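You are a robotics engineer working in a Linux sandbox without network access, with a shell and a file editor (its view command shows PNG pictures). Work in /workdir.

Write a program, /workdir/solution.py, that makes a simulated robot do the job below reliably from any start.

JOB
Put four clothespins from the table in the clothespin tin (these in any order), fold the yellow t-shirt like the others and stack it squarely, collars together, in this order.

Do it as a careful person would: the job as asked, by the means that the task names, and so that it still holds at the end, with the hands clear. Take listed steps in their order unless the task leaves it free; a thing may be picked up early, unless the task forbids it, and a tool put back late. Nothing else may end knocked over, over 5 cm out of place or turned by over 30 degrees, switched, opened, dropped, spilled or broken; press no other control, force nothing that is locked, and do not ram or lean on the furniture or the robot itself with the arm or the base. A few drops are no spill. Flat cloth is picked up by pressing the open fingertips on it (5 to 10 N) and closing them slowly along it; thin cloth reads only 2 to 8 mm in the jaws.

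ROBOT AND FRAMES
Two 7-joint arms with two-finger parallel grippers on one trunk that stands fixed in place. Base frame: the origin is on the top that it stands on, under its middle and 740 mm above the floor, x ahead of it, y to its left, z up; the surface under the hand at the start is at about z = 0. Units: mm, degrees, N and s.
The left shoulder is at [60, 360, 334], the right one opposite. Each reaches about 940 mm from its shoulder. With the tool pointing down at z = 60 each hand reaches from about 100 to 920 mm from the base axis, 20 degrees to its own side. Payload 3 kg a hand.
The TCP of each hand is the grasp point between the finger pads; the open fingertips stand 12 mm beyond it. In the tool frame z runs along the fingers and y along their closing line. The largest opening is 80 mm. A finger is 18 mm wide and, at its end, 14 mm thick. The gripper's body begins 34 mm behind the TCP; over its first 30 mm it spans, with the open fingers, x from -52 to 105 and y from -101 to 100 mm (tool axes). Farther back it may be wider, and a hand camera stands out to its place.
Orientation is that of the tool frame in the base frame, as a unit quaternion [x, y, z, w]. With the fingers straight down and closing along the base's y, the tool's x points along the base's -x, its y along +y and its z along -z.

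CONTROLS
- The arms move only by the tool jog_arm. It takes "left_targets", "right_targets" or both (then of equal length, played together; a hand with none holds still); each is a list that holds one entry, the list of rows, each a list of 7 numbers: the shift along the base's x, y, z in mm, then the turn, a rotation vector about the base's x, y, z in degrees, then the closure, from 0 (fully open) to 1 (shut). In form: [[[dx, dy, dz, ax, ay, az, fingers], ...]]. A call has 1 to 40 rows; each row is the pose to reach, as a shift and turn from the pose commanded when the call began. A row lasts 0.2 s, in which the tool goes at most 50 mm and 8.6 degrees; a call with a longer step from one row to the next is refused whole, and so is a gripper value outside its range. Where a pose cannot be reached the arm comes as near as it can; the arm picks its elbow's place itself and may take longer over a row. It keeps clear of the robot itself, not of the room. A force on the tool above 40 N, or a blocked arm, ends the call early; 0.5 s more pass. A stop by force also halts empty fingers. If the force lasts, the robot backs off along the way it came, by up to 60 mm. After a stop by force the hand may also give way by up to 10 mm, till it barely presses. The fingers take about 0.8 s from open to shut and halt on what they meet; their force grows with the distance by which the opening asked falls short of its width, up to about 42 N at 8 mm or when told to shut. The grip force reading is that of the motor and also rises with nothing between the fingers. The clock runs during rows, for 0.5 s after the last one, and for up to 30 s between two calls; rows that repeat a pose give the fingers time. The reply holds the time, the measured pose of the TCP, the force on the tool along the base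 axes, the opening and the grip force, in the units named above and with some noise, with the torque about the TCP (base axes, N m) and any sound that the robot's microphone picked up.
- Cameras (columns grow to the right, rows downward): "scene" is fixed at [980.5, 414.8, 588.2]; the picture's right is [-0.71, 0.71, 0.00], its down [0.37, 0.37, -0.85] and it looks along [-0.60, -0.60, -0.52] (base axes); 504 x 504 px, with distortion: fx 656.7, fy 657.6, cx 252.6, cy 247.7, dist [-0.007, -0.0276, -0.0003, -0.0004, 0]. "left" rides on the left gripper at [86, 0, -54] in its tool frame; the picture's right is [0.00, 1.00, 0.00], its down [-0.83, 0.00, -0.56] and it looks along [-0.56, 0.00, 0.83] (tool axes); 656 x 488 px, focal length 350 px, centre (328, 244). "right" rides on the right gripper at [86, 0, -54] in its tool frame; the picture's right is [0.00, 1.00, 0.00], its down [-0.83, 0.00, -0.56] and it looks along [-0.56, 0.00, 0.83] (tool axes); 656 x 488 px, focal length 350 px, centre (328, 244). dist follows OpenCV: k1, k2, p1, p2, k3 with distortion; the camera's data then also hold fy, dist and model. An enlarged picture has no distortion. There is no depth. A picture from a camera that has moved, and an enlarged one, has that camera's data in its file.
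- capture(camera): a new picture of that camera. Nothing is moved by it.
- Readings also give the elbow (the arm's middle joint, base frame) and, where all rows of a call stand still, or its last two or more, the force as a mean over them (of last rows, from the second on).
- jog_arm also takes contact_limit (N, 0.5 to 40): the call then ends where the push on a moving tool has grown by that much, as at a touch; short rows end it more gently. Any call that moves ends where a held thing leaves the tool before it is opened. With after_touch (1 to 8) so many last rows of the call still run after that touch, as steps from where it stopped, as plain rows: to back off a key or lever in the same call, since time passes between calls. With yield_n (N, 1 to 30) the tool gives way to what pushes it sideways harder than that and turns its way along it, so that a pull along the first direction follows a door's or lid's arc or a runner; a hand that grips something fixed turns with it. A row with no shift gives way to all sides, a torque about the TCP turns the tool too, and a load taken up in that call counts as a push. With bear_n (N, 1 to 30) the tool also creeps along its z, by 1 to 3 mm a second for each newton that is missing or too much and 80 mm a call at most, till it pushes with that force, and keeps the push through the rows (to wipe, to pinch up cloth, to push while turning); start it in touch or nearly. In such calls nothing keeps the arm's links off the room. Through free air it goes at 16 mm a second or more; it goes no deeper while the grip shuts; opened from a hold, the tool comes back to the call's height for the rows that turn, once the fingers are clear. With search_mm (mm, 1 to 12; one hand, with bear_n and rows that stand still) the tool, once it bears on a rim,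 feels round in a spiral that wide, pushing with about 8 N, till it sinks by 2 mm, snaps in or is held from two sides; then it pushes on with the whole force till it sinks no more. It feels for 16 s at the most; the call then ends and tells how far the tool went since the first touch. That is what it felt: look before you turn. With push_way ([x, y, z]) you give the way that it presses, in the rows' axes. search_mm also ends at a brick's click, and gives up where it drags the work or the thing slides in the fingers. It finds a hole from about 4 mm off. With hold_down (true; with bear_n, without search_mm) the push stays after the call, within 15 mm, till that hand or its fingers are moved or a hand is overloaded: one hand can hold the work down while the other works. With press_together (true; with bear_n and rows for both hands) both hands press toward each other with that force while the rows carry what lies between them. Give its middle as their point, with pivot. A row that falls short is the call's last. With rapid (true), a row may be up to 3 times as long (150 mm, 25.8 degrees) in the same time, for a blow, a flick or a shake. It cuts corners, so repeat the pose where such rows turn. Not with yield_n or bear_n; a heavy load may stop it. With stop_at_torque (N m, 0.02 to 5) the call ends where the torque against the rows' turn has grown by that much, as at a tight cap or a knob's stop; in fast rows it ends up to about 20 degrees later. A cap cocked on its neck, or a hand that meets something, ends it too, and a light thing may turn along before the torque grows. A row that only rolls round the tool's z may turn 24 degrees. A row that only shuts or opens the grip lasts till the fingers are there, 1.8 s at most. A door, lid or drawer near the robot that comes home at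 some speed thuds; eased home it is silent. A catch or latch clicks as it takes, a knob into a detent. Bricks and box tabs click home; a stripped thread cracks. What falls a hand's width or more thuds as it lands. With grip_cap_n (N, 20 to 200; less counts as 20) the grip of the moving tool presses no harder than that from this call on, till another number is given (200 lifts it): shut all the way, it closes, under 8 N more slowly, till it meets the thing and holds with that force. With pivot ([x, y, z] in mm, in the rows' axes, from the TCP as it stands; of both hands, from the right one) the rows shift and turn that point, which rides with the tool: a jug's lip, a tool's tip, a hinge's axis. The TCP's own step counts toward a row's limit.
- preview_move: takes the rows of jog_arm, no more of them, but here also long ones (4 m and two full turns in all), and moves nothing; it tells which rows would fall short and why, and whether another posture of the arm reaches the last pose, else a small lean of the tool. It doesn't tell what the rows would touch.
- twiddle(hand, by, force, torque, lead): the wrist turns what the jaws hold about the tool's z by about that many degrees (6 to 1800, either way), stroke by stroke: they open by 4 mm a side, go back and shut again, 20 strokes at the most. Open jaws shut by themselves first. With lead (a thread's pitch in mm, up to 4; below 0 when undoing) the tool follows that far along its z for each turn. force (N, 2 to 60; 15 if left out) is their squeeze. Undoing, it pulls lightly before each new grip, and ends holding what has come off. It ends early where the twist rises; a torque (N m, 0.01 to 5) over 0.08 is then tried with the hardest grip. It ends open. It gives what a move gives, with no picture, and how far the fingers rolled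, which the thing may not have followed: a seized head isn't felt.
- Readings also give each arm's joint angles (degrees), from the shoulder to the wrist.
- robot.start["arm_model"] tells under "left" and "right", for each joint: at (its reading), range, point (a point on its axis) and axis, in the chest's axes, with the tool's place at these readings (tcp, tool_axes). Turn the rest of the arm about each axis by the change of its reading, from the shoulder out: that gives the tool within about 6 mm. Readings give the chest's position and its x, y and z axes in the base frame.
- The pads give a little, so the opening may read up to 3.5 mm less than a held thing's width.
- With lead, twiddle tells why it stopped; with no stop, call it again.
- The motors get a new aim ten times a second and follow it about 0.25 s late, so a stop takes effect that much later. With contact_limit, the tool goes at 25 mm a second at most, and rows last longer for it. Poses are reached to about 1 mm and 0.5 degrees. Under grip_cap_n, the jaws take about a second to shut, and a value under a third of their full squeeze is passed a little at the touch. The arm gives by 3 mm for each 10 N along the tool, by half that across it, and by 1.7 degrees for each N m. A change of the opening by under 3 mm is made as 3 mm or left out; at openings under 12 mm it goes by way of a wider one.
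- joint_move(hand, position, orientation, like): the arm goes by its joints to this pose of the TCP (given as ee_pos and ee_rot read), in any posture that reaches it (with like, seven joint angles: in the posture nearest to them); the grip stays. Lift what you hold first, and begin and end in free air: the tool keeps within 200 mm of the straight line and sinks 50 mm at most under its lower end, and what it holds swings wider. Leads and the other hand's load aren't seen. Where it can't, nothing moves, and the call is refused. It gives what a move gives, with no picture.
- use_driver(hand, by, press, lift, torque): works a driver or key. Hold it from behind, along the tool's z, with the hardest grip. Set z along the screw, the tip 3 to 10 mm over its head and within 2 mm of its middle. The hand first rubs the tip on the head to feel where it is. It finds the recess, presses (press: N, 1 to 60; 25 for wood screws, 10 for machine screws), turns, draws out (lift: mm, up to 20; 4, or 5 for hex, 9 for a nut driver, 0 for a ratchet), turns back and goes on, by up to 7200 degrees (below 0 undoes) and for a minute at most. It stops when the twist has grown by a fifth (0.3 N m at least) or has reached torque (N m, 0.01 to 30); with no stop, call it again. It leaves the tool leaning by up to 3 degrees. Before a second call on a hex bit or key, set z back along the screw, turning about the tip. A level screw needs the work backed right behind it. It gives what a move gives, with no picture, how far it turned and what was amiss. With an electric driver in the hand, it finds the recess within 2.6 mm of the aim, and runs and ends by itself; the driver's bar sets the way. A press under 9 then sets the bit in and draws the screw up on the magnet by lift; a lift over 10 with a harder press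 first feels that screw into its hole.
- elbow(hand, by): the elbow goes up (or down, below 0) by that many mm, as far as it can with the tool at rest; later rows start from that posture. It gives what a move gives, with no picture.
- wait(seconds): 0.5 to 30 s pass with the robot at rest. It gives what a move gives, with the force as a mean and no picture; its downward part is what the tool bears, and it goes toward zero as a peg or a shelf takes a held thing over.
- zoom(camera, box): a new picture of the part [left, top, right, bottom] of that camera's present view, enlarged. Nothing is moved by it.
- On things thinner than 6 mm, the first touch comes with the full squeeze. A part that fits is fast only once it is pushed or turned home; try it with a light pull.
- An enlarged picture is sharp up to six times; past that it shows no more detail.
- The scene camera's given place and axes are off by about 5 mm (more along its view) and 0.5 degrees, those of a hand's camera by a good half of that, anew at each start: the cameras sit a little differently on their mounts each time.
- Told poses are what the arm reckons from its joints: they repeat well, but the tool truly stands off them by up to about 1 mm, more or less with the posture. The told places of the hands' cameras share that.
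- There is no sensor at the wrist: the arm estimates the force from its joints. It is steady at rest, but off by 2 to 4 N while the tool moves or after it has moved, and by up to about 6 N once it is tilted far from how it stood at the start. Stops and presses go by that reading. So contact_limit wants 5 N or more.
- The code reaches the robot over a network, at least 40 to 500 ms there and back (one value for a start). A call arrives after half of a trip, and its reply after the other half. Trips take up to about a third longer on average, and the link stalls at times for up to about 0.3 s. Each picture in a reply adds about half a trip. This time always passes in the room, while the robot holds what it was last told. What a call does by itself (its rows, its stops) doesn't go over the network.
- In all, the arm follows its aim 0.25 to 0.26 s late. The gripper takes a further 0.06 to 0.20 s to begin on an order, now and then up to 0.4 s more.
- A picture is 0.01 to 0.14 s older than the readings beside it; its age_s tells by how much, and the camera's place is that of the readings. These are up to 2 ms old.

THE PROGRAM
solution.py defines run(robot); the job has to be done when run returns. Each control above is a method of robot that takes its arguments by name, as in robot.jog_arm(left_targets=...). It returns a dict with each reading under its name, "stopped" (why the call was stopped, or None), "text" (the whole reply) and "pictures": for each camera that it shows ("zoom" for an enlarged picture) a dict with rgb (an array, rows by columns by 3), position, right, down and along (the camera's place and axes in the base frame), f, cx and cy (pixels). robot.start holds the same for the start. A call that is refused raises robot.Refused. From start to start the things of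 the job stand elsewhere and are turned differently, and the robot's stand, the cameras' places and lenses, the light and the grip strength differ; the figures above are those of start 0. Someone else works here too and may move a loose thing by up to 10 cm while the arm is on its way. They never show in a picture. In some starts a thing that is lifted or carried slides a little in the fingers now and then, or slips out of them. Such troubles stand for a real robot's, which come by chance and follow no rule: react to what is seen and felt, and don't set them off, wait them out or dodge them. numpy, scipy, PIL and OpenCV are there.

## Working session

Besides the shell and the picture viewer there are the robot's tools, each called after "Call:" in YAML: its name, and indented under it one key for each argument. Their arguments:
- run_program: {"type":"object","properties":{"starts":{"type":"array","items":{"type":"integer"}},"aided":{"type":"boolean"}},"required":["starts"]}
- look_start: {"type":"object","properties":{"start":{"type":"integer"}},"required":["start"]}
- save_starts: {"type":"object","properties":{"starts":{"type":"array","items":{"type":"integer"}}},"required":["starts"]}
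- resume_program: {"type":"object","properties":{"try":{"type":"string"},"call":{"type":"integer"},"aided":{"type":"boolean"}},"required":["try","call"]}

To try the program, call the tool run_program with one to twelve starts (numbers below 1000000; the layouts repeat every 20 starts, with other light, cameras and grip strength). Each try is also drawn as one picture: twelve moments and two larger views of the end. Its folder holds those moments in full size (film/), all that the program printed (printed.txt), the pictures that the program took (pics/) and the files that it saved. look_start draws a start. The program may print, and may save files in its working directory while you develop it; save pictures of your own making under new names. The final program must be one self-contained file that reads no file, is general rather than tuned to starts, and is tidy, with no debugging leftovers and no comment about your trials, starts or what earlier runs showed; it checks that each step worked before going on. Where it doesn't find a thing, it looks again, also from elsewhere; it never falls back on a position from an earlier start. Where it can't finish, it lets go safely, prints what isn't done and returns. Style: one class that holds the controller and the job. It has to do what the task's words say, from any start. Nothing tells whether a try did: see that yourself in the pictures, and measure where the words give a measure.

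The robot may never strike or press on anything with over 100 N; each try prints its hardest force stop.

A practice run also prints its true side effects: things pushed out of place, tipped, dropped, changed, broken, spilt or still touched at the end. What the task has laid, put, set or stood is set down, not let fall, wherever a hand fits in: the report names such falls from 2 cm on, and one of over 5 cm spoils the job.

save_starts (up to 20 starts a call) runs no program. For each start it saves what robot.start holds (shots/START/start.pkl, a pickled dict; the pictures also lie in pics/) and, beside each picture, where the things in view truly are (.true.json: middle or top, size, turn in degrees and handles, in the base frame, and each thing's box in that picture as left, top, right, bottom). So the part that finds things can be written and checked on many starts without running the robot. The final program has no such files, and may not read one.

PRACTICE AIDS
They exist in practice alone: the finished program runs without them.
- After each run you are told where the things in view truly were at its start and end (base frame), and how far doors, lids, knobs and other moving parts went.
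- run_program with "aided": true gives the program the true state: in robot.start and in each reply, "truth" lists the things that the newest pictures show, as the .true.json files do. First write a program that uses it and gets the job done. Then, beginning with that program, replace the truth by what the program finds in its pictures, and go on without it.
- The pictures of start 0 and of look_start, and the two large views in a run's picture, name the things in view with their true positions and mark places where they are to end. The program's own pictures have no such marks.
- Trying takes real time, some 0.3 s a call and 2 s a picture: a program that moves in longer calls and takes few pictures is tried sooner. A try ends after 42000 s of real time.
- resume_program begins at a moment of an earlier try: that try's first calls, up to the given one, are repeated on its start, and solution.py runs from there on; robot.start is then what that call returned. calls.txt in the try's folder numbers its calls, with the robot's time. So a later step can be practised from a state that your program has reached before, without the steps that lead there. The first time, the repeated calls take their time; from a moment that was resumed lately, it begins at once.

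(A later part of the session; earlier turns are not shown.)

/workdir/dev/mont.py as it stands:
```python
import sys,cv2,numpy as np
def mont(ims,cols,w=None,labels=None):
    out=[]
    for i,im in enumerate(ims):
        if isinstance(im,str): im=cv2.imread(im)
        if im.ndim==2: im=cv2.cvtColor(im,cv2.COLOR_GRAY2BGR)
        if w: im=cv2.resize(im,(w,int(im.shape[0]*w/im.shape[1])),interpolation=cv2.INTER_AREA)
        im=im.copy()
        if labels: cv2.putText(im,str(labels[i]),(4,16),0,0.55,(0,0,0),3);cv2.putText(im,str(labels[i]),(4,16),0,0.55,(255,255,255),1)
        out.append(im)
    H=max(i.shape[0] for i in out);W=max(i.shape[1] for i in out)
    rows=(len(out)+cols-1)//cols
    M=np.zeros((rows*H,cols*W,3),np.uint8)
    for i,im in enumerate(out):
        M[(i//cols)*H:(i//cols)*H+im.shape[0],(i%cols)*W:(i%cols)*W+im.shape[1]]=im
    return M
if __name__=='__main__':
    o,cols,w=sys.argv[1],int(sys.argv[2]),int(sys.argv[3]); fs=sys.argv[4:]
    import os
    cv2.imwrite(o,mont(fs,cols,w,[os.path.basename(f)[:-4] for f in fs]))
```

```bash
cd /workdir; cat dev/exp2.py dev/tail.py dev/runfake.py dev/arm.py dev/realpics.py
```

```text
class Exp(Housework):
    def see(self, tag):
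        picture = self.overview()
        cloth, ink = self.find_shirt(picture)
        print(f'== {tag}: area {len(cloth)*4/1e3:.0f}k ink {len(ink)*4} x {cloth[:,0].min()}..{cloth[:,0].max()} y {cloth[:,1].min()}..{cloth[:,1].max()}', flush=True)
        self.picture = picture
        self.own = np.array(self.robot.truth['own_corners'])[:, :2]; self.neck = np.array(self.robot.truth['neck'])[:2]
        return cloth, ink

    def inside(self, cloth, p, inset=24):
        end = cloth[np.linalg.norm(cloth - p, axis=1).argmin()]
        d = cloth[np.linalg.norm(cloth - end, axis=1) < 45].mean(0) - end
        return end + d / max(np.linalg.norm(d), 8) * inset

    def both(self, a, b):
        a, b = (a, b) if a[1] > b[1] else (b, a)
        for k in range(2):
            if self.pinch_pair(a, b): return True
            print('MISSED', self.width('left'), self.width('right')); self.move(*self.release(*SIDE))
            cloth, _ = self.see('missed'); a, b = self.inside(cloth, a, 25), self.inside(cloth, b, 25)
        raise RuntimeError('missed twice')

    def open_up(self):
        for attempt in range(2):
            try:
                cloth, _ = self.see('heap')
                if not self.hold_longest(cloth):
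                    self.let_go(); continue
                span = np.linalg.norm(self.place('left') - self.place('right'))
                self.lay(330, 1, span + 30)
                cloth, ink = self.see('diagonal'); self.robot.zoom(camera='left', box=[120, 0, 520, 340])
                third = self.tip(cloth, 180)[0]
                keep = max([self.tip(cloth, 70)[0], self.tip(cloth, -70)[0]], key=lambda e: abs(e[1] - third[1]))
                self.both(third, keep)
                self.lay(370, 1, min(490, np.linalg.norm(third - keep) + 50))
                return self.see('laid')
            except RuntimeError as e:
                print('TROUBLE', e); self.let_go()
        raise SystemExit

    def frame(self, cloth):
        hem = self.own[:2].mean(0); d = self.own[0] - self.own[1]
        a = np.array([d[1], -d[0]]) / np.linalg.norm(d); a *= np.sign(a @ (self.neck - hem))
        b = self.way(self.heading(a) + 90)
        return hem, a, b, np.c_[(cloth - hem) @ a, (cloth - hem) @ b]

    def fold(self, cloth):
        o, a, b, L = self.frame(cloth)
        length = L[:, 0].max(); print('frame', o, self.heading(a), 'length', length)
        W = 180
        for side in (1, -1):
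            uh = (L[abs(L[:, 0] - 25) < 5, 1] * side).max() - 26
            vs = length - 85; us = min((L[abs(L[:, 0] - vs) < 5, 1] * side).max() - 28, 210)
            pts = sorted([(18, uh), (vs, us)], key=lambda p: -p[0] * a[0])
            pts = dict(zip(('left', 'right') if b[1] * side > 0 else ('right', 'left'), pts))
            print('side', side, pts)
            P = {h: o + a * v + b * side * u for h, (v, u) in pts.items()}
            far = list(pts)[0]; yaw = self.nearest(self.heading(a), 0)
            if not self.pinch({h: (P[h], yaw - 180 * SIDE[h] * (h == far)) for h in P}): print('MISSED')
            self.carry_over({h: np.r_[o + a * v + b * side * (W - u), 28] for h, (v, u) in pts.items()}, 50)
            cloth, _ = self.see('side'); L = np.c_[(cloth - o) @ a, (cloth - o) @ b]
        sg = np.sign(b[1]); mid = np.median(L[L[:, 0] < 150, 1])
        for inset in (6, 24):
            vs = {s_: L[abs(L[:, 1] - mid - 70 * s_ * sg) < 6, 0].min() + inset for s_ in (1, -1)}
            if self.pinch_pair(*(o + a * vs[s_] + b * (mid + 76 * s_ * sg) for s_ in (1, -1)), 6, 44): break
            print('MISSED'); self.move(*self.release(*SIDE))
        self.carry_over({h: np.r_[o + a * (length - vs[s_] - 25) + b * (mid + 76 * s_ * sg), 40] for h, s_ in SIDE.items()}, 135)
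        cloth, _ = self.see('half'); self.robot.zoom(camera='left', box=[170, 20, 490, 330])
        return self.heading(a)

    def pile_look(self, at=(510, 500)):
        self.move({'left': self.camera_at((*at, 480), 24), 'right': self.aside('right')})
        self.pic = self.look('left'); pile = self.find_pile(self.pic); print('pile', pile); return pile

    def stack(self, head, axial):
        cloth, _ = self.find_shirt(self.picture, 15)
        a = self.way(head); b = self.way(head + 90); u = cloth @ a; v = cloth @ b
        mid = np.median(v); end = u[abs(v - mid) < 30].min(); length = u.max() - end
        print('packet', length, np.ptp(v), 'pile', self.pile)
        goal = self.nearest(self.pile[1] + 180, 0, 360)
        yaw = self.nearest(head + 90 * axial, -90 if axial or abs(self.nearest(head, 0, 360)) < 90 else -180)
        yaw = yaw if axial else self.nearest(head, -60, 360)
        last = yaw + self.nearest(goal - head, 90, 360)
        for inset in ((10, 28) if axial else (14, 24)):
            if self.pinch({'left': (a * (end + inset) + b * mid, yaw)}, 16, 56 if axial else 36): break
            print('MISSED'); self.move(*self.release('left'))
        g = self.way(goal); final = self.pile[0] + g * (PILE[0] / 2 - 8)
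        p = self.place('left')
        self.move({'left': dict(at=(*(p[:2] + a * 40), 130))}, {'left': dict(at=(*(p[:2] + a * 150), 300), pitch=None)},
                  {'left': dict(at=(430, 260, 310), yaw=(yaw + last) / 2)}, {'left': dict(at=(*(final - g * 235), 300), yaw=last, pitch=0)}, step=40)
        self.robot.capture(camera='left'); self.robot.capture(camera='scene')
        self.move({'left': dict(at=(*(final - g * 190), 225))}, {'left': dict(at=(*(final - g * 50), 110))}, {'left': dict(at=(*final, 72))}, step=30)
        self.move({'left': dict(opening=50)}, {'left': self.above('left', 170)})
        self.pile_look(self.pile[0]); self.robot.capture(camera='scene')

    def push(self, side, by):
        head = self.nearest(self.pile[1] + 90, 90 * side); n = self.way(head)
        at = lambda d, z: {'left': dict(at=(*(self.pile[0] - 8 + n * (95 + 13 + d)), z), yaw=head, pitch=30, opening=80)}
        self.move(at(30, 160), at(30, 17))
        self.move(at(-by, 17), step=20)
        self.move(at(25 - by, 17), at(25 - by, 160))
        self.pile = (self.pile[0] - n * by, self.pile[1]); print('expect', self.pile)
        self.pile_look(self.pile[0])

    def run(self, pins=True):
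        if pins:
            print('filled', self.fill_tin()); self.tin_home = self.tin
            print('parked', self.slide_tin(TIN_PARK, 0), self.tin_home, self.tin)
        else:
            self.tin = (TIN_PARK, 0)
        self.pile = self.pile_look()
        cloth, ink = self.open_up()
        for k in range(2):
            o, a, b, L = self.frame(cloth)
            self.both(self.inside(cloth, self.own[0]), self.inside(cloth, self.own[1]))
            span = np.linalg.norm(self.place('left') - self.place('right'))
            self.lay(430, -1, 320 if span < 280 else 0)
            cloth, ink = self.see('hem lay'); self.robot.zoom(camera='left', box=[120, 0, 520, 340]); up = len(ink) * 4 > 600
            if self.robot.truth['lies_open'] > 0.7 or len(cloth) * 4 > 115e3: break
        else: return
        o, a, b, L = self.frame(cloth)
        self.both(*(o + b * u + a * (L[abs(L[:, 1] - u) < 8, 0].max() - 22) for u in (135, -135)))
        self.lay(405, -1 if up else 1, 0)
        cloth, ink = self.see('shoulder lay'); self.robot.zoom(camera='left', box=[120, 0, 520, 340])
        if len(cloth) * 4 < 110e3: return
        import os
        self.stack(self.fold(cloth), os.getcwd()[-1] in '03')
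        self.push(1, 150); self.push(-1, 150)
        if pins:
            self.move({'left': self.aside('left')})
            print('back', self.slide_tin(*self.tin_home))


def run(robot):
    Exp(Logged(robot)).run()


# ======================= development tail =======================
import time, sys
np.set_printoptions(precision=0, suppress=True, linewidth=220)


class Logged:
    def __init__(s, r, quiet=False):
        s.r = r; s.start = r.start; s.Refused = r.Refused; s.n = 0; s.truth = None; s.quiet = quiet; s.t0 = time.time()

    def __getattr__(s, name):
        def call(**kw):
            t = time.time(); out = getattr(s.r, name)(**kw); s.n += 1
            f = sys._getframe(1); who = []
            while f and len(who) < 2:
                if f.f_code.co_name not in ('jog', 'move', 'look', 'call'): who.append(f.f_code.co_name)
                f = f.f_back
            line = f"#{s.n} {who[0]} {name} real{time.time()-t:.0f} "
            for o in out.get('truth', []):
                if o['name'] == 'yellow t-shirt':
                    s.truth = o
                    if name == 'capture': line += f"own {np.array(o['own_corners']).astype(int).tolist()} neck {o['neck']} open {o['lies_open']} " + str({k: v for k, v in o.items() if k not in ('own_corners', 'neck', 'lies_open', 'name', 'box')})
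            if 'clock' in out:
                hs = [h for h in SIDE if h + '_targets' in kw or kw.get('hand') == h]
                line += f"t={out['clock']} " + (f"{len(kw[hs[0]+'_targets'][0])}r " if name == 'jog_arm' else '') + str({k: v for k, v in kw.items() if 'targets' not in k} or '')
                for h in hs: line += f" {h[0].upper()}{np.array(out[h+'_ee_pos'])} w{out[h+'_grip_width']} F{np.array(out[h+'_wrist_force'])} j{np.array(out[h+'_joint angles'])}"
                line += ' ' + str(out['stopped'] or '') + ' ' + ' | '.join(l for l in out['text'].split('\n') if l and not l.startswith(('left_', 'right_', 'clock', 'chest', 'left joints', 'right joints')))[:260]
            if not s.quiet: print(line, flush=True)
            return out
        return call
import sys,io,contextlib,traceback,pickle;sys.path.insert(0,'/workdir/dev')
import cv2; cv2.setNumThreads(1)
from fake import *
from mont import mont
from multiprocessing import Pool
src=''.join(open(f'/workdir/dev/{f}.py').read() for f in ('job','tail',sys.argv[1]))
open('/tmp/fakesol.py','w').write(src); G={}; exec(compile(src,'/tmp/fakesol.py','exec'),G)
pins=len(sys.argv)>3
def job(seed):
    r=Fake(seed,pins=pins); o=io.StringIO()
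    with contextlib.redirect_stdout(o):
        try: G['Exp'](G['Logged'](r)).run(pins)
        except BaseException: traceback.print_exc(file=o)
    open(f'/tmp/fake{seed}.txt','w').write(o.getvalue()); pickle.dump((r.pics,r.c.x),open(f'/tmp/fake{seed}.pkl','wb'))
    print(f'--- {seed} t={r.t:.0f} cost {r.cost/60:.0f}min\n'+'\n'.join(l for l in o.getvalue().split('\n') if not l.startswith('#')),*[f'{n} {m}' for n,_,m in r.notes],sep='\n',flush=True)
    return [(f'{seed}:{n}',p[:360,:,::-1]) for n,p in r.pics]
with Pool(2) as p: R=sum(p.map(job,eval(sys.argv[2]),1),[])
cv2.imwrite('/tmp/a.png',mont([p for n,p in R],6,320,[n for n,p in R]))
import numpy as np
SIDE={'left':1,'right':-1}
def nrm(v): return v/np.maximum(np.linalg.norm(v,axis=-1,keepdims=True),1e-9)
def dot(a,b): return (a*b).sum(-1,keepdims=True)
HAND_BALLS=np.array([[0,-68,-66,40],[0,-23,-66,40],[0,23,-66,40],[0,68,-66,40],[-32,0,-58,26],[88,0,-58,26],[55,0,-85,22],[0,0,-12,26],[0,0,-120,52],[0,0,-165,56],[0,0,-215,56],[0,0,-245,50]],float)
def arm(hand,p,R):
    """p (n,3), R (n,3,3) -> balls (n,k,4), slack (n,) of reach/joint limits (>0 ok)"""
    S=np.array([60,360*SIDE[hand],333.]); z=R[:,:,2]; P7=p-207*z; up=np.array([0,0,1.])
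    u=nrm((P7-S)*[1,1,0])
    for _ in range(4):
        W=P7-88*u; d=np.linalg.norm(W-S,axis=1,keepdims=True); e=(W-S)/d
        n=nrm(np.cross(up,e)); v=np.cross(e,n)
        a=(326.6**2-392.8**2+d*d)/(2*d); E=S+a*e+np.sqrt(np.maximum(326.6**2-a*a,0))*v
        f=nrm(W-E); f=0.978*f+0.21*np.cross(n,f)
        k=np.cross(f,z); k=nrm(k*np.sign(dot(k,n))+0.1*n); u=nrm(np.cross(z,k))
    j6=np.degrees(np.arctan2(dot(np.cross(f,z),k),dot(f,z)))[:,0]
    yaw=np.degrees(np.arctan2(dot(R[:,:,0],k),dot(-R[:,:,0],u)))[:,0]
    j7=(-yaw*SIDE[hand]+209+0)%360-209
    slack=np.min([d[:,0]-215,705-d[:,0],3*(j6+25),3*(170-j6),3*(112-j7),3*(j7+200)],axis=0)
    pts=[S*[1,1,0.25]+0*p,S*[1,1,0.62]+0*p,S+0*p,(S+E)/2,E,E*.75+W*.25,(E+W)/2,E*.25+W*.75,W]
    rad=[95,80,95,75,85,70,65,75,75]
    B=np.concatenate([np.stack(pts,1),p[:,None]+np.einsum('nij,kj->nki',R,HAND_BALLS[:,:3])],1)
    return np.concatenate([B,np.broadcast_to(np.r_[rad,HAND_BALLS[:,3]][None,:,None],B.shape[:2]+(1,))],2),slack,dict(E=E,j6=j6,j7=j7,d=d[:,0])
def gap(A,B):
    D=np.linalg.norm(A[:,:,None,:3]-B[:,None,:,:3],axis=-1)-A[:,:,None,3]-B[:,None,:,3]
    return D.min((1,2))
import sys,json,glob,pickle,cv2,numpy as np;sys.path.insert(0,'/workdir/dev')
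def load(f):
    j=json.load(open(f[:-4]+'.json')); p={k:(np.array(v) if isinstance(v,list) else v) for k,v in j.items()}; p['rgb']=cv2.imread(f)[...,::-1].copy(); return p
class R:
    def __init__(s,k=0): s.start=pickle.load(open(f'/workdir/shots/{k}/start.pkl','rb'))
```

```bash
cd /workdir; cat dev/fake.py dev/act.py
```

```text
import numpy as np,cv2,pickle,json,os
from scipy.spatial.transform import Rotation as Rot
from cloth import *
from arm import arm,gap
from act import Act
H2=('left','right'); CAM=np.array([86.,0,-54]); AX=np.array([[0,1,0],[-.827,0,-.562],[-.562,0,.827]])
def way(a): return np.array([np.cos(np.radians(a)),np.sin(np.radians(a))])
def boxmesh(c,a,sz,z0,z1,col,off=(0,0)):
    u,v=way(a),way(a+90); P=np.array([[*(c+u*(off[0]+i*sz[0]/2)+v*(off[1]+j*sz[1]/2)),z] for z in (z0,z1) for i,j in ((-1,-1),(1,-1),(1,1),(-1,1))])
    T=[[4,5,6],[4,6,7]]+[t for k in range(4) for t in ([k,(k+1)%4,k+4],[(k+1)%4,(k+1)%4+4,k+4])]
    return P,np.c_[np.array(col)*np.r_[[.8]*4,[1]*4][:,None],np.zeros(8)],np.array(T)
class Fake:
    class Refused(Exception): pass
    def __init__(s,seed,pins=True,heap=True,verbose=False,**par):
        s.rs=rs=np.random.RandomState(seed); s.seed=seed; s.verbose=verbose
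        s.a=Act(**{**dict(c=rs.uniform(10,14),mut=rs.uniform(.45,.7),mu=rs.uniform(.35,.5)),**par}); s.c=c=s.a.c
        th=json.load(open(f'/workdir/shots/{seed%20}/pics/000_scene.true.json'))['things']
        for cam in ('left','right'): th+=[t for t in json.load(open(f'/workdir/shots/{seed%20}/pics/000_{cam}.true.json'))['things'] if all(t.get('centre')!=u.get('centre') for u in th)]
        get=lambda n,d:([[np.array(t['centre'][:2]),t['yaw'],0] for t in th if t['name']==n and 'centre' in t] or [d])
        s.pins=get('clothespin',None) if pins else []; s.tin=get('clothespin tin',[np.array([400.,-170]),90,0])[0]; s.pile=get('folded blue t-shirt',[np.array([520.,480]),90,0])[0]; s.pile[1]+=90
        if not pins: s.tin=[np.array([345.,-350]),0,0]
        if heap:
            f=f'/tmp/heaps/{seed}.pkl'
            if not os.path.exists(f):
                a=s.a; r2=np.random.RandomState(seed); a.grab('l',c.x[r2.randint(c.nv)]); a.go(l=[0,0,560],speed=450); a.rest(0.4); a.go(l=[r2.randn()*20,r2.randn()*20,110],speed=300); a.free(); a.rest(0.6)
                os.makedirs('/tmp/heaps',exist_ok=True); pickle.dump(c.x,open(f,'wb'))
            c.x[:]=pickle.load(open(f,'rb')); c.v[:]=0; c.x[:,:2]+=[495,150]-c.x[:,:2].mean(0)
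        st=pickle.load(open(f'/workdir/shots/{seed%20}/start.pkl','rb'))
        s.p={h:np.array(st[h+'_ee_pos']) for h in H2}; s.R={h:Rot.from_quat(st[h+'_ee_rot']) for h in H2}; s.w={h:80. for h in H2}; s.held={h:None for h in H2}
        s.t=0; s.awake=0; s.n=0; s.pics=[]; s.notes=[]; s.film=[]; s.cost=0
        s.start=s.reply(); s.start['pictures']={h:dict(st['pictures'][h]) for h in H2}
        for h in H2: r=s.start['pictures'][h]['rgb'].copy(); r[:,328:]=r[:,328:0:-1]; s.start['pictures'][h]['rgb']=r
    def note(s,m):
        if not s.notes or s.notes[-1][:2]!=(s.n,m.split()[0]): s.notes.append((s.n,m.split()[0],m)); s.verbose and print('   !!',s.n,m)
    def reply(s,stopped=None):
        r=dict(stopped=stopped,text='',clock=round(s.t,1),pictures={})
        for h in H2:
            r.update({h+'_ee_pos':s.p[h].tolist(),h+'_ee_rot':s.R[h].as_quat().tolist(),h+'_grip_width':s.w[h],h+'_wrist_force':[0,0,0],h+'_grip_force':0,h+'_joint angles':[0]*7,h+'_elbow':arm(h,s.p[h][None],s.R[h].as_matrix()[None])[2]['E'][0].tolist()})
        return r
    def local(s,o,p): return np.array([(p[:2]-o[0])@way(o[1]),(p[:2]-o[0])@way(o[1]+90)])
    def yaw(s,h): x=-s.R[h].as_matrix()[:,0]; return np.degrees(np.arctan2(x[1],x[0]))
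    def grip(s,h,w):
        p=s.p[h]; c=s.c
        if s.held[h] is not None:
            if w>s.w[h]+3:
                if s.held[h][0]=='cloth': c.w[s.held[h][1]]=1; s.awake=0.7
                elif s.held[h][0]=='pin': s.held[h][1][2]=4 if abs(s.local(s.tin,p)[1])<35 else 0
                s.held[h]=None; s.w[h]=w
            return
        if w<s.w[h]:
            for o in s.pins:
                if w<16 and p[2]<26 and o[2]==0 and (abs(s.local(o,p))<(45,8)).all(): s.held[h]=('pin',o,s.local(o,p)*[1,0],o[1]-s.yaw(h)); s.w[h]=15; return
            l=s.local(s.tin,p)
            if w<3 and p[2]<58 and abs(l[0])<65 and abs(abs(l[1])-41)<10: s.held[h]=('tin',s.tin,l,s.tin[1]-s.yaw(h)); s.w[h]=1; return
            if w<6<=s.w[h]:
                L=s.R[h].inv().apply(c.x[:,:3]-p); i=np.nonzero((np.hypot(L[:,0]/12,L[:,1]/16)<1)&(L[:,2]<16)&(c.w>0))[0]
                if len(i): s.held[h]=('cloth',i,L[i]); c.w[i]=0; s.w[h]=2.5; return
        s.w[h]=w
    def advance(s,goal,dur=0.2):
        c=s.c; n=int(round(dur*100)); act=[h for h in H2 if s.held[h] and s.held[h][0]=='cloth']
        if act: s.awake=max(s.awake,dur)
        if s.awake>0:
            c.boxes([((340,155),0,(780,1130),0),(s.pile[0],s.pile[1],(229,189),42),(s.tin[0],s.tin[1],(150,85),50)])
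            for h in act:
                p,R=goal.get(h,(s.p[h],s.R[h])); _,i,L=s.held[h]; c.v[i,:3]=(R.apply(L)+p-c.x[i,:3])/dur
            for k in range(n): c.step()
            s.awake-=dur; s.cost+=dur*20
            if s.awake<=0 and not act: c.v[:]=0
        else: s.cost+=dur*7
        for h,(p,R) in goal.items():
            s.p[h],s.R[h]=p,R; k=s.held[h]
            if k and k[0]!='cloth':
                o=k[1]; o[1]=s.yaw(h)+k[3]; o[0]=p[:2]-k[2][0]*way(o[1])-k[2][1]*way(o[1]+90)
                if k[0]=='pin': o[2]=p[2]-16
        s.t+=dur
        if goal:
            M={h:arm(h,s.p[h][None],s.R[h].as_matrix()[None]) for h in H2}; g=gap(M['left'][0],M['right'][0])[0]
            if g<30: s.note(f'gap {g:.0f} {s.p["left"].round()} {s.p["right"].round()}')
            for h in goal:
                if M[h][1][0]<0: s.note(f'slack {h} {M[h][1][0]:.0f} {s.p[h].round()} '+str({k:round(float(v[0])) for k,v in M[h][2].items() if k!='E'}))
                X=s.R[h].apply([[x,y,-34] for x,y in [(-52,0),(105,0),(105,25),(105,-25),(60,0)]+[(x,y) for x in (-32,32) for y in (-100,-60,0,60,100)]]+[[x,y*(s.w[h]/2+12),12] for x in (-9,9) for y in (-1,1)])+s.p[h]
                for q in X:
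                    if q[2]<-3 and q[0]<730: s.note(f'table {h} {q.round()}')
                    if q[2]<42 and (abs(s.local(s.pile,q))<(117,97)).all(): s.note(f'pile {h} {q.round()}')
                for q in (X[:-4] if s.p[h][2]>20 and (abs(s.local(s.tin,s.p[h]))<(75,50)).all() else X):
                    if q[2]<52 and (abs(s.local(s.tin,q))<(78,46)).all(): s.note(f'tin {h} {q.round()}')
    def taut(s):
        if all(s.held[h] and s.held[h][0]=='cloth' for h in H2):
            A,B=(s.c.UV[s.held[h][1],:2] for h in H2); return np.linalg.norm(A[:,None]-B,axis=-1).min()+22
        return 1e9
    def jog_arm(s,left_targets=None,right_targets=None,contact_limit=None,bear_n=None,rapid=False,**o):
        s.n+=1; T={h:np.array(t[0]) for h,t in zip(H2,(left_targets,right_targets)) if t is not None}; k=3 if rapid else 1
        for t in T.values():
            assert t.shape[1]==7 and 1<=len(t)<=40 and len(t)==len(next(iter(T.values()))); f=np.vstack([np.zeros(7),t]); r=Rot.from_rotvec(f[:,3:6],degrees=True)
            if np.linalg.norm(np.diff(f[:,:3],axis=0),axis=1).max()>50*k or np.degrees((r[1:]*r[:-1].inv()).magnitude()).max()>8.6*k or t[:,6].min()<0 or t[:,6].max()>1: raise s.Refused('step')
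        if bear_n:
            def low(h): return 12+42*(abs(s.local(s.pile,s.p[h]))<(115,95)).all()+1.0*(np.linalg.norm(s.c.x[:,:2]-s.p[h][:2],axis=1)<12).sum()/2
            s.advance({h:(np.r_[s.p[h][:2],low(h)],s.R[h]) for h in T},0.4)
        base={h:(s.p[h],s.R[h]) for h in T}; stop=None
        for i in range(len(next(iter(T.values())))):
            g={h:(base[h][0]+t[i,:3],Rot.from_rotvec(t[i,3:6],degrees=True)*base[h][1]) for h,t in T.items()}
            if contact_limit:
                p0=dict(s.p); n=int(max(np.linalg.norm(g[h][0]-p0[h]) for h in T)/5)+1
                for j in range(1,n+1):
                    s.advance({h:(p0[h]+(g[h][0]-p0[h])*j/n,g[h][1]) for h in T})
                    if np.linalg.norm(s.p['left']-s.p['right'])>s.taut()+10 and len(T)==2: stop='touch'
                    if s.held['right'] and s.held['right'][0]=='pin' and s.p['right'][2]<min(22+14*sum(q[2]==4 for q in s.pins),50) and g['right'][0][2]<p0['right'][2]: stop='touch'
                    if stop: break
                if stop: break
            else:
                still=all(np.linalg.norm(g[h][0]-s.p[h])<1e-6 for h in T)
                if still:
                    for h,t in T.items(): s.grip(h,80*(1-t[i,6]))
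                s.advance(g,0.7 if still else 0.2)
                if np.linalg.norm(s.p['left']-s.p['right'])>s.taut()+30: s.note(f'overstretch {np.linalg.norm(s.p["left"]-s.p["right"])-s.taut():.0f}')
            for h,t in T.items(): s.grip(h,80*(1-t[i,6]))
        s.advance({},0.7); return s.reply(stop)
    def elbow(s,hand,by): return s.reply()
    def wait(s,seconds): s.advance({},seconds); return s.reply()
    def render(s,cam,W=656,H=488):
        c=s.c; ms=[cloth_mesh(c,cam['position'])]
        g=np.array([[x,y,0] for x in np.linspace(-50,730,27) for y in np.linspace(-410,720,38)]); T=[[i*38+j,i*38+j+1,i*38+38+j+d] if d else [i*38+j,i*38+39+j,i*38+38+j] for i in range(26) for j in range(37) for d in (0,1)]
        ms.append((g,np.c_[np.array([190,145,108])*(1+.04*np.sin(g[:,:1]*.7)),0*g[:,0]],np.array(T)))
        ms+=[boxmesh(o[0],o[1],(106,16),o[2],o[2]+16,(240,228,190)) for o in s.pins]
        t=s.tin; red=(200,65,55); ms+=[boxmesh(t[0],t[1],(146,81),0,4,red)]+[boxmesh(t[0],t[1],(150,3),0,50,red,(0,k*41)) for k in (1,-1)]+[boxmesh(t[0],t[1],(3,85),0,50,red,(k*73.5,0)) for k in (1,-1)]
        o=s.pile; ms+=[boxmesh(o[0]-6,o[1],(229,189),0,21,(70,110,70)),boxmesh(o[0],o[1],(229,189),21,42,(80,120,165)),boxmesh(o[0],o[1],(6,80),42,43,(55,85,120),(70,0))]
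        zb,out,idb=draw(cam,ms,W,H); im=out[...,:3].copy(); im[idb<0]=(120,110,95); m=(idb>=0)&(idb<len(c.T))
        d=np.where(m,1/np.maximum(zb,1e-6),0); db=cv2.GaussianBlur(d,(0,0),4)/np.maximum(cv2.GaussianBlur(m.astype(f32),(0,0),4),1e-3)
        im[m]=shirt_colour(out[m][:,:2],c.panel[idb[m]]==1)*out[m][:,2:3]*np.clip(1-(d-db)[m]*0.06,0.4,1)[:,None]
        return np.clip(im+s.rs.randn(H,W,3)*2,0,255).astype(np.uint8)
    def truth(s):
        c=s.c; P=lambda u,v:c.x[c.near(u,v),:3].astype(float).round().tolist()
        return [dict(name='yellow t-shirt',own_corners=[P(-172,0),P(172,0),P(248,355),P(-248,355)],neck=P(0,425),lies_open=0)]
    def capture(s,camera):
        if camera=='scene': return dict(pictures={})
        s.n+=1; s.advance({},0.4); R=s.R[camera]; A=R.apply(AX)
        cam=dict(position=s.p[camera]+R.apply(CAM),right=A[0],down=A[1],along=A[2],f=350.,cx=328.,cy=244.); cam['rgb']=s.render(cam); s.pics.append((s.n,cam['rgb']))
        return dict(pictures={camera:cam},truth=s.truth(),text='',stopped=None)
    def zoom(s,camera,box): return dict(pictures={'zoom':None})
from cloth import *
from mont import mont
class Act:
    def __init__(s,**k): s.c=Cloth(**k); s.H={}; s.t=0
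    def hold(s,h,idx): s.H[h]=idx; s.c.w[idx]=0; s.c.v[idx]=0
    def patch(s,u,v,r=13): return np.nonzero(np.linalg.norm(s.c.UV[:,:2]-[u,v],axis=1)<r)[0]
    def grab(s,h,p,zmin=-9,r=13):
        x=s.c.x; i=np.nonzero((np.linalg.norm(x[:,:2]-p[:2],axis=1)<r)&(x[:,2]>zmin))[0]
        if len(i): s.hold(h,i)
        return len(i)
    def pos(s,h): return s.c.x[s.H[h],:3].mean(0).astype(float)
    def free(s,*hs):
        for h in hs or list(s.H): s.c.w[s.H.pop(h)]=1
    def go(s,speed=235,turn={},dur=None,**g):
        c=s.c; d=dur or max(0.1,max(np.linalg.norm(np.array(p)-s.pos(h)) for h,p in g.items())/speed); n=max(1,int(d*100))
        V={h:(np.array(g[h])-s.pos(h))/n*100 if h in g else np.zeros(3) for h in s.H}
        for k in range(n):
            for h,i in s.H.items():
                c.v[i,:3]=V[h]+np.cross(np.radians(turn.get(h,np.zeros(3)))/n*100,c.x[i,:3]-s.pos(h))
            c.step()
        s.t+=d
    def rest(s,t): s.go(dur=t)
    def top(s,W=400): m=s.c.x[:,:3].mean(0)*[1,1,0]; return view(s.c,m+[0,0,550],m,f=350*W/400,W=W,H=W)
    def side(s,a=0): m=s.c.x[:,:3].mean(0); return view(s.c,m+[550*np.cos(a),550*np.sin(a),0],m)
```

```bash
cd /workdir; cat dev/cloth.py
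```

```text
import numpy as np,cv2
from scipy.spatial import Delaunay
from jit import Comp
f32=np.float32;i32=np.int32
GRID='''
    for c in range(32769): cell[c]=0
    for t in range({n}):
        p=({cen})
        cen[t]=p
        q=p*0.0555+1000.0
        c=((int(X(q))&31)*32+(int(Y(q))&31))*32+(int(Z(q))&31)
        own[t]=c
        cell[c]+=1
    for c in range(32768): cell[c+1]+=cell[c]
    for t in range({n}):
        c=own[t]
        cell[c]-=1
        items[cell[c]]=t
        sc[cell[c]]=cen[t]
'''
NEAR='''
        q=(p-{r})*0.0555+1000.0
        q2=(p+{r})*0.0555+1000.0
        for gx in range(int(X(q)),int(X(q2))+1):
         for gy in range(int(Y(q)),int(Y(q2))+1):
          for gz in range(int(Z(q)),int(Z(q2))+1):
           c=((gx&31)*32+(gy&31))*32+(gz&31)
           for k in range(cell[c],cell[c+1]):
            d=sc[k]-p
            if dot(d,d)>{r}*{r}: continue
            t=items[k]
'''
detect=Comp('''def f(x:V,vel:V,nv:i,T:I,nt:i,E:I,ne:i,cell:I,own:I,items:I,cen:V,sc:V,CI:I,CW:V,CN:V,h:f,win:f,mx:i):
    m=0'''+GRID.format(n='nt',cen='(x[T[3*t]]+x[T[3*t+1]]+x[T[3*t+2]])*0.33333')+'''
    for i in range(nv):
        p=x[i]'''+NEAR.format(r='13.5')+'''
            a=T[3*t]
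            b=T[3*t+1]
            e=T[3*t+2]
            if a==i or b==i or e==i or m>=mx: continue
            e1=x[b]-x[a]
            e2=x[e]-x[a]
            r=p-x[a]
            n=cross(e1,e2)
            nn=1.0/(dot(n,n)+0.001)
            u=dot(cross(r,e2),n)*nn
            if u<-0.08: continue
            v=dot(cross(e1,r),n)*nn
            if v<-0.08 or u+v>1.08: continue
            n=n*sqrt(nn)
            s=dot(r,n)
            if s<0.0: n=-n
            if abs(s)>h+1.2+max(0.0,win*1.3*dot(vel[a]*(1.0-u-v)+vel[b]*u+vel[e]*v-vel[i],n)): continue
            CI[4*m]=i
            CI[4*m+1]=a
            CI[4*m+2]=b
            CI[4*m+3]=e
            CW[m]=vec(1.0,u+v-1.0,-u,-v)
            CN[m]=n
            m+=1'''+GRID.format(n='ne',cen='(x[E[2*t]]+x[E[2*t+1]])*0.5')+'''
    for j in range(ne):
        p=cen[j]
        i=E[2*j]
        a=E[2*j+1]
        e1=x[a]-x[i]
        l1=dot(e1,e1)'''+NEAR.format(r='12.5')+'''
            if t<=j: continue
            b=E[2*t]
            e=E[2*t+1]
            if b==i or b==a or e==i or e==a or m>=mx: continue
            e2=x[e]-x[b]
            r=x[b]-x[i]
            n=cross(e1,e2)
            nn=dot(n,n)
            if nn<l1*dot(e2,e2)*0.04+0.01: continue
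            nn=1.0/nn
            u=dot(cross(r,e2),n)*nn
            if u<0.0 or u>1.0: continue
            v=dot(cross(r,e1),n)*nn
            if v<0.0 or v>1.0: continue
            n=n*sqrt(nn)
            s=dot(r,n)
            if s>0.0: n=-n
            if abs(s)>h+1.2+max(0.0,win*1.3*dot(vel[b]*(1.0-v)+vel[e]*v-vel[i]*(1.0-u)-vel[a]*u,n)): continue
            CI[4*m]=i
            CI[4*m+1]=a
            CI[4*m+2]=b
            CI[4*m+3]=e
            CW[m]=vec(1.0-u,u,v-1.0,-v)
            CN[m]=n
            m+=1
    return m
''')
FOUR='''
            a={I}[4*k]
            b={I}[4*k+1]
            c={I}[4*k+2]
            e={I}[4*k+3]
            q={W}[k]
            d=x[a]*X(q)+x[b]*Y(q)+x[c]*Z(q)+x[e]*W(q)
'''
APPLY='''
            x[a]+=d*X(g)
            x[b]+=d*Y(g)
            x[c]+=d*Z(g)
            x[e]+=d*W(g)
'''
solve=Comp('''def f(x:V,xp:V,vel:V,nor:V,w:F,nv:i,E:I,L:F,ne:i,BI:I,BW:V,nb:i,CI:I,CW:V,CN:V,m:i,gnd:V,nbox:i,n:i,dt:f,h:f,mu:f,mut:f,drag:f,damp:f,comp:f):
    for it in range(n):
        for i in range(nv):
            xp[i]=x[i]
            v=vel[i]
            if w[i]>0.0:
                v=v*(1.0-damp*dt)-nor[i]*(dot(v,nor[i])*drag*dt)-vec(0.0,0.0,9810.0)*dt
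                v=v*min(1.0,1500.0/sqrt(dot(v,v)+1.0))
            x[i]+=v*dt
        for k in range(nb):'''+FOUR.format(I='BI',W='BW')+'''
            g=-q*vec(w[a],w[b],w[c],w[e])'''+APPLY+'''
        for k in range(ne):
            a=E[2*k]
            b=E[2*k+1]
            d=x[b]-x[a]
            pen=1.0-L[k]/sqrt(dot(d,d)+0.0001)
            d=d*(max(pen*0.9,pen*comp)/(w[a]+w[b]+0.00001))
            x[a]+=d*w[a]
            x[b]-=d*w[b]
        for k in range(m):'''+FOUR.format(I='CI',W='CW')+'''
            nn=CN[k]
            pen=h-dot(d,nn)
            if pen<=0.0: continue
            pen=min(pen,0.6)
            g=q*vec(w[a],w[b],w[c],w[e])
            den=dot(g,q)+W(g)*W(q)
            if den<0.05: continue
            t=d-(xp[a]*X(q)+xp[b]*Y(q)+xp[c]*Z(q)+xp[e]*W(q))
            t-=nn*dot(t,nn)
            d=(nn*pen-t*min(1.0,mu*pen/sqrt(dot(t,t)+0.000000001)))/den'''+APPLY+'''
        for k in range(nbox):
          q=gnd[3*k]
          g=gnd[3*k+1]
          hs=gnd[3*k+2]
          g2=vec(-Y(g),X(g),0.0)
          for i in range(nv):
            d=x[i]-q
            if Z(d)>Z(hs)+10.0 or w[i]==0.0: continue
            d=vec(dot(d,g),dot(d,g2),Z(d))
            d=d-max(min(d,hs),-hs)
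            pen=dot(d,d)
            if pen>100.0: continue
            d=g*X(d)+g2*Y(d)+vec(0.0,0.0,Z(d)+0.001)
            nn=d/sqrt(dot(d,d))
            pen=min(10.0-sqrt(pen),3.0)
            t=x[i]-xp[i]
            t-=nn*dot(t,nn)
            x[i]+=nn*pen-t*min(1.0,mut*pen/sqrt(dot(t,t)+0.000000001))
        for i in range(nv):
            vel[i]=(x[i]-xp[i])/dt
    return 0
''')
normals=Comp('''def f(x:V,nor:V,nv:i,T:I,nt:i):
    for i in range(nv): nor[i]=0.0
    for t in range(nt):
        a=T[3*t]
        b=T[3*t+1]
        c=T[3*t+2]
        n=cross(x[b]-x[a],x[c]-x[a])
        nor[a]+=n
        nor[b]+=n
        nor[c]+=n
    for i in range(nv): nor[i]=nor[i]/sqrt(dot(nor[i],nor[i])+0.001)
    return 0
''')
raster=Comp('''def f(P:V,A:V,T:I,nt:i,zb:F,out:V,idb:I,wd:i,ht:i):
    for t in range(nt):
        a=P[T[3*t]]
        b=P[T[3*t+1]]
        c=P[T[3*t+2]]
        if min(Z(a),min(Z(b),Z(c)))<=0.0: continue
        lo=max(min(a,min(b,c))+0.999,0.0)
        hi=min(max(a,max(b,c)),vec(float(wd-1),float(ht-1),0.0))
        if X(hi)<0.0 or Y(hi)<0.0: continue
        ar=Z(cross(b-a,c-a))
        if abs(ar)<0.0001: continue
        for py in range(int(Y(lo)),int(Y(hi))+1):
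            for px in range(int(X(lo)),int(X(hi))+1):
                r=vec(float(px),float(py),0.0)-a
                u=Z(cross(r,c-a))/ar
                v=Z(cross(b-a,r))/ar
                if u<0.0 or v<0.0 or u+v>1.0: continue
                w0=(1.0-u-v)*Z(a)
                u=u*Z(b)
                v=v*Z(c)
                z=w0+u+v
                k=py*wd+px
                if z>zb[k]:
                    zb[k]=z
                    idb[k]=t
                    out[k]=(A[T[3*t]]*w0+A[T[3*t+1]]*u+A[T[3*t+2]]*v)/z
    return 0
''')
def seg(a,b,h):
    a=np.array(a,float);b=np.array(b,float);n=max(1,round(np.linalg.norm(b-a)/h)); return [a+(b-a)*i/n for i in range(n+1)]
PAT=dict(hem=(172,0),pit=(172,285),cuff_lo=(197,268),cuff_hi=(248,355),shoulder=(162,412),hps=(60,440),back=18,front=58,apple=265)
def shirt(h=15,P=PAT):
    verts={};UV=[];T=[];panel=[]
    def vid(p,key):
        k=(round(p[0],2),round(p[1],2),key)
        if k not in verts: verts[k]=len(UV);UV.append((p[0],p[1],key))
        return verts[k]
    for key,depth in ((1,P['front']),(-1,P['back'])):
        nx,ny=P['hps']; th=np.linspace(0,np.pi/2,7 if key==1 else 5)
        neck=[np.array([nx*np.cos(t),ny-depth*np.sin(t)]) for t in th] if key==1 else [np.array([nx*(1-i/4),ny-depth*(1-(1-i/4)**2)]) for i in range(5)]
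        half=[(p,0) for p in seg((0,0),P['hem'],h)[:-1]]+[(p,1) for p in seg(P['hem'],P['pit'],h)[:-1]+seg(P['pit'],P['cuff_lo'],h)]+[(p,0) for p in seg(P['cuff_lo'],P['cuff_hi'],h)[1:-1]]+[(p,1) for p in seg(P['cuff_hi'],P['shoulder'],h)[:-1]+seg(P['shoulder'],P['hps'],h)]+[(p,0) for p in neck[1:]]
        ring=half+[(p*[-1,1],s) for p,s in half[-2:0:-1]]
        poly=np.array([p for p,s in ring],f32); pts=[p for p,s in ring]; ids=[vid(p,0 if s else key) for p,s in ring]
        for j,y in enumerate(np.arange(h*.87,460,h*.87)):
            for x in (np.arange(-20,21)+0.5*(j%2))*h:
                if cv2.pointPolygonTest(poly,(x,y),True)>0.5*h: pts.append(np.array([x,y]));ids.append(vid((x,y),key))
        pts=np.array(pts);ids=np.array(ids)
        for t in Delaunay(pts).simplices:
            a,b,c=pts[t]; ar=(b-a)[0]*(c-a)[1]-(b-a)[1]*(c-a)[0]
            if abs(ar)>8 and cv2.pointPolygonTest(poly,tuple(pts[t].mean(0)),True)>0.5:
                T.append(ids[t] if ar*key>0 else ids[t[::-1]]);panel.append(key)
    return np.array(UV),np.array(T,i32),np.array(panel)
class Cloth:
    def __init__(s,c=10.,mu=0.45,mut=0.55,drag=6.,damp=1.5,h=2.4,comp=0.15):
        s.UV,s.T,s.panel=shirt(); UV=s.UV[:,:2]; s.nv=n=len(UV); s.par=(h,mu,mut,drag,damp,comp); s.dt=0.001
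        ed={}
        for t in s.T:
            for k in range(3): ed.setdefault(tuple(sorted((t[k],t[(k+1)%3]))),[]).append(t[(k+2)%3])
        keys=list(ed); np.random.RandomState(1).shuffle(keys)
        s.E=np.array(keys,i32); s.L=np.linalg.norm(UV[s.E[:,0]]-UV[s.E[:,1]],axis=1).astype(f32); BI=[];BW=[]
        for a,b in keys:
            o=ed[(a,b)]
            if len(o)!=2 or o[0]==o[1]: continue
            e=UV[b]-UV[a]; l=np.linalg.norm(e); e/=l; q=np.zeros(4); A=0
            for k in (0,1):
                r=UV[o[k]]-UV[a]; t=r@e; hh=max(abs(r[0]*e[1]-r[1]*e[0]),4); q[2+k]=-l/hh; q[0]+=(l-t)/hh; q[1]+=t/hh; A+=l*hh/2
            al=c**3*9810*1.5/A*(q@q)/170*s.dt**2*(0.5 if s.UV[a,2]==0==s.UV[b,2] else 1)
            BI.append([a,b,*o]);BW.append(q*np.sqrt(al/(1+al)/(q@q)))
        s.BI=np.array(BI,i32);s.BW=np.array(BW,f32)
        s.x=np.zeros((n,4),f32); s.x[:,:2]=UV; s.x[:,2]=s.UV[:,2]*1.6+4
        s.xp=s.x.copy();s.v=np.zeros((n,4),f32);s.nor=s.v.copy();s.w=np.ones(n,f32);s.boxes([((0,0),0,(9000,9000),0)])
        M=40000;ne=len(s.E); s.buf=(np.zeros(32770,i32),np.zeros(ne,i32),np.zeros(ne,i32),np.zeros((ne,4),f32),np.zeros((ne,4),f32)); s.C=(np.zeros((M,4),i32),np.zeros((M,4),f32),np.zeros((M,4),f32)); s.M=M
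    def boxes(s,B):
        s.gnd=np.array([r for c,a,sz,top in B for r in ([c[0],c[1],top-109,0],[np.cos(np.radians(a)),np.sin(np.radians(a)),0,0],[sz[0]/2-9,sz[1]/2-9,100,0])],f32)
    def step(s,n=10):
        normals(s.x,s.nor,s.nv,s.T,len(s.T))
        s.m=detect(s.x,s.v,s.nv,s.T,len(s.T),s.E,len(s.E),*s.buf,*s.C,s.par[0],n*s.dt,s.M)
        solve(s.x,s.xp,s.v,s.nor,s.w,s.nv,s.E,s.L,len(s.E),s.BI,s.BW,len(s.BI),*s.C,s.m,s.gnd,len(s.gnd)//3,n,s.dt,*s.par)
    def near(s,u,v,side=None):
        d=np.linalg.norm(s.UV[:,:2]-[u,v],axis=1)+(0 if side is None else 100*(s.UV[:,2]==-side)); return int(d.argmin())
_tex=None
def shirt_colour(uv,front):
    col=np.tile(np.array([215,185,62],f32),(len(uv),1)); d=uv-[0,PAT['apple']]
    col[front&(np.hypot(d[:,0]/31,d[:,1]/38)<1)]=(225,85,62); col[front&(np.hypot(d[:,0]-9,d[:,1]-50)<10)]=(110,170,60)
    return col
def draw(cam,meshes,W=656,H=488):
    zb=np.zeros(W*H,f32);out=np.zeros((W*H,4),f32);idb=np.full(W*H,-1,i32)
    X=np.concatenate([m[0] for m in meshes]);A=np.concatenate([m[1] for m in meshes]).astype(f32);off=np.cumsum([0]+[len(m[0]) for m in meshes])
    T=np.concatenate([m[2]+o for m,o in zip(meshes,off)]).astype(i32)
    d=X-cam['position'];z=d@cam['along'];iz=np.where(z>8,1/np.maximum(z,8),-1)
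    P=np.c_[cam['cx']+cam['f']*(d@cam['right'])*iz,cam['cy']+cam['f']*(d@cam['down'])*iz,iz,0*z].astype(f32)
    raster(P,A,T,len(T),zb,out,idb,W,H); return zb.reshape(H,W),out.reshape(H,W,4),idb.reshape(H,W)
def cloth_mesh(c,eye):
    normals(c.x,c.nor,c.nv,c.T,len(c.T)); n=c.nor[:,:3]*np.sign(((eye-c.x[:,:3])*c.nor[:,:3]).sum(1,keepdims=True))
    sh=0.55+0.5*np.clip(n@np.array([0.35,-0.2,0.91]),0,1)
    return (c.x[:,:3].astype(float),np.c_[c.UV[:,:2],sh,0*sh],c.T)
def view(c,pos,look,f=350,W=400,H=400):
    al=np.array(look,float)-pos;al/=np.linalg.norm(al);r=np.cross(al,[0,0,1]) if abs(al[2])<.95 else np.array([0,1.,0]);r/=np.linalg.norm(r)
    cam=dict(position=np.array(pos,float),along=al,right=r,down=np.cross(al,r),f=f,cx=W/2,cy=H/2)
    zb,o,idb=draw(cam,[cloth_mesh(c,cam['position'])],W,H); m=idb>=0; im=np.full((H,W,3),(170,120,85),f32)
    d=np.where(m,1/np.maximum(zb,1e-6),0); db=cv2.GaussianBlur(d,(0,0),4)/np.maximum(cv2.GaussianBlur(m.astype(f32),(0,0),4),1e-3)
    im[m]=shirt_colour(o[m][:,:2],c.panel[idb[m]]==1)*o[m][:,2:3]*np.clip(1-(d-db)[m]*0.06,0.4,1)[:,None]
    return np.clip(im,0,255).astype(np.uint8)[...,::-1]
```

```bash
cd /workdir; ls runs; ls runs/008_start3 runs/008_start3/pics | head -100; rm -f /tmp/a.png; python3 dev/mont.py /tmp/a.png 3 560 runs/008_start3/pics/{114,124,135,145}_left.png runs/008_start0/pics/103_left.png runs/008_start1/pics/187_left.png
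```

```text
002_start1
003_start0
004_start0
004_start1
004_start3
005_start16
005_start2
006_start0
007_start24
007_start25
007_start26
007_start27
007_start28
007_start29
007_start30
007_start31
007_start32
007_start33
007_start35
007_start38
008_start0
008_start1
008_start3
008_start5
runs/008_start3:
calls.txt
film
film.png
pics
printed.txt
solution.py

runs/008_start3/pics:
000_left.json
000_left.png
000_right.json
000_right.png
000_scene.json
000_scene.png
002_right.json
002_right.png
005_right.json
005_right.png
013_right.json
013_right.png
016_right.json
016_right.png
022_right.json
022_right.png
028_right.json
028_right.png
035_right.json
035_right.png
041_right.json
041_right.png
047_right.json
047_right.png
054_right.json
054_right.png
060_right.json
060_right.png
067_right.json
067_right.png
075_right.json
075_right.png
078_left.json
078_left.png
080_left.json
080_left.png
085_right.json
085_right.png
092_left.json
092_left.png
102_left.json
102_left.png
103_zoom.json
103_zoom.png
114_left.json
114_left.png
124_left.json
124_left.png
125_zoom.json
125_zoom.png
135_left.json
135_left.png
136_zoom.json
136_zoom.png
145_left.json
145_left.png
```

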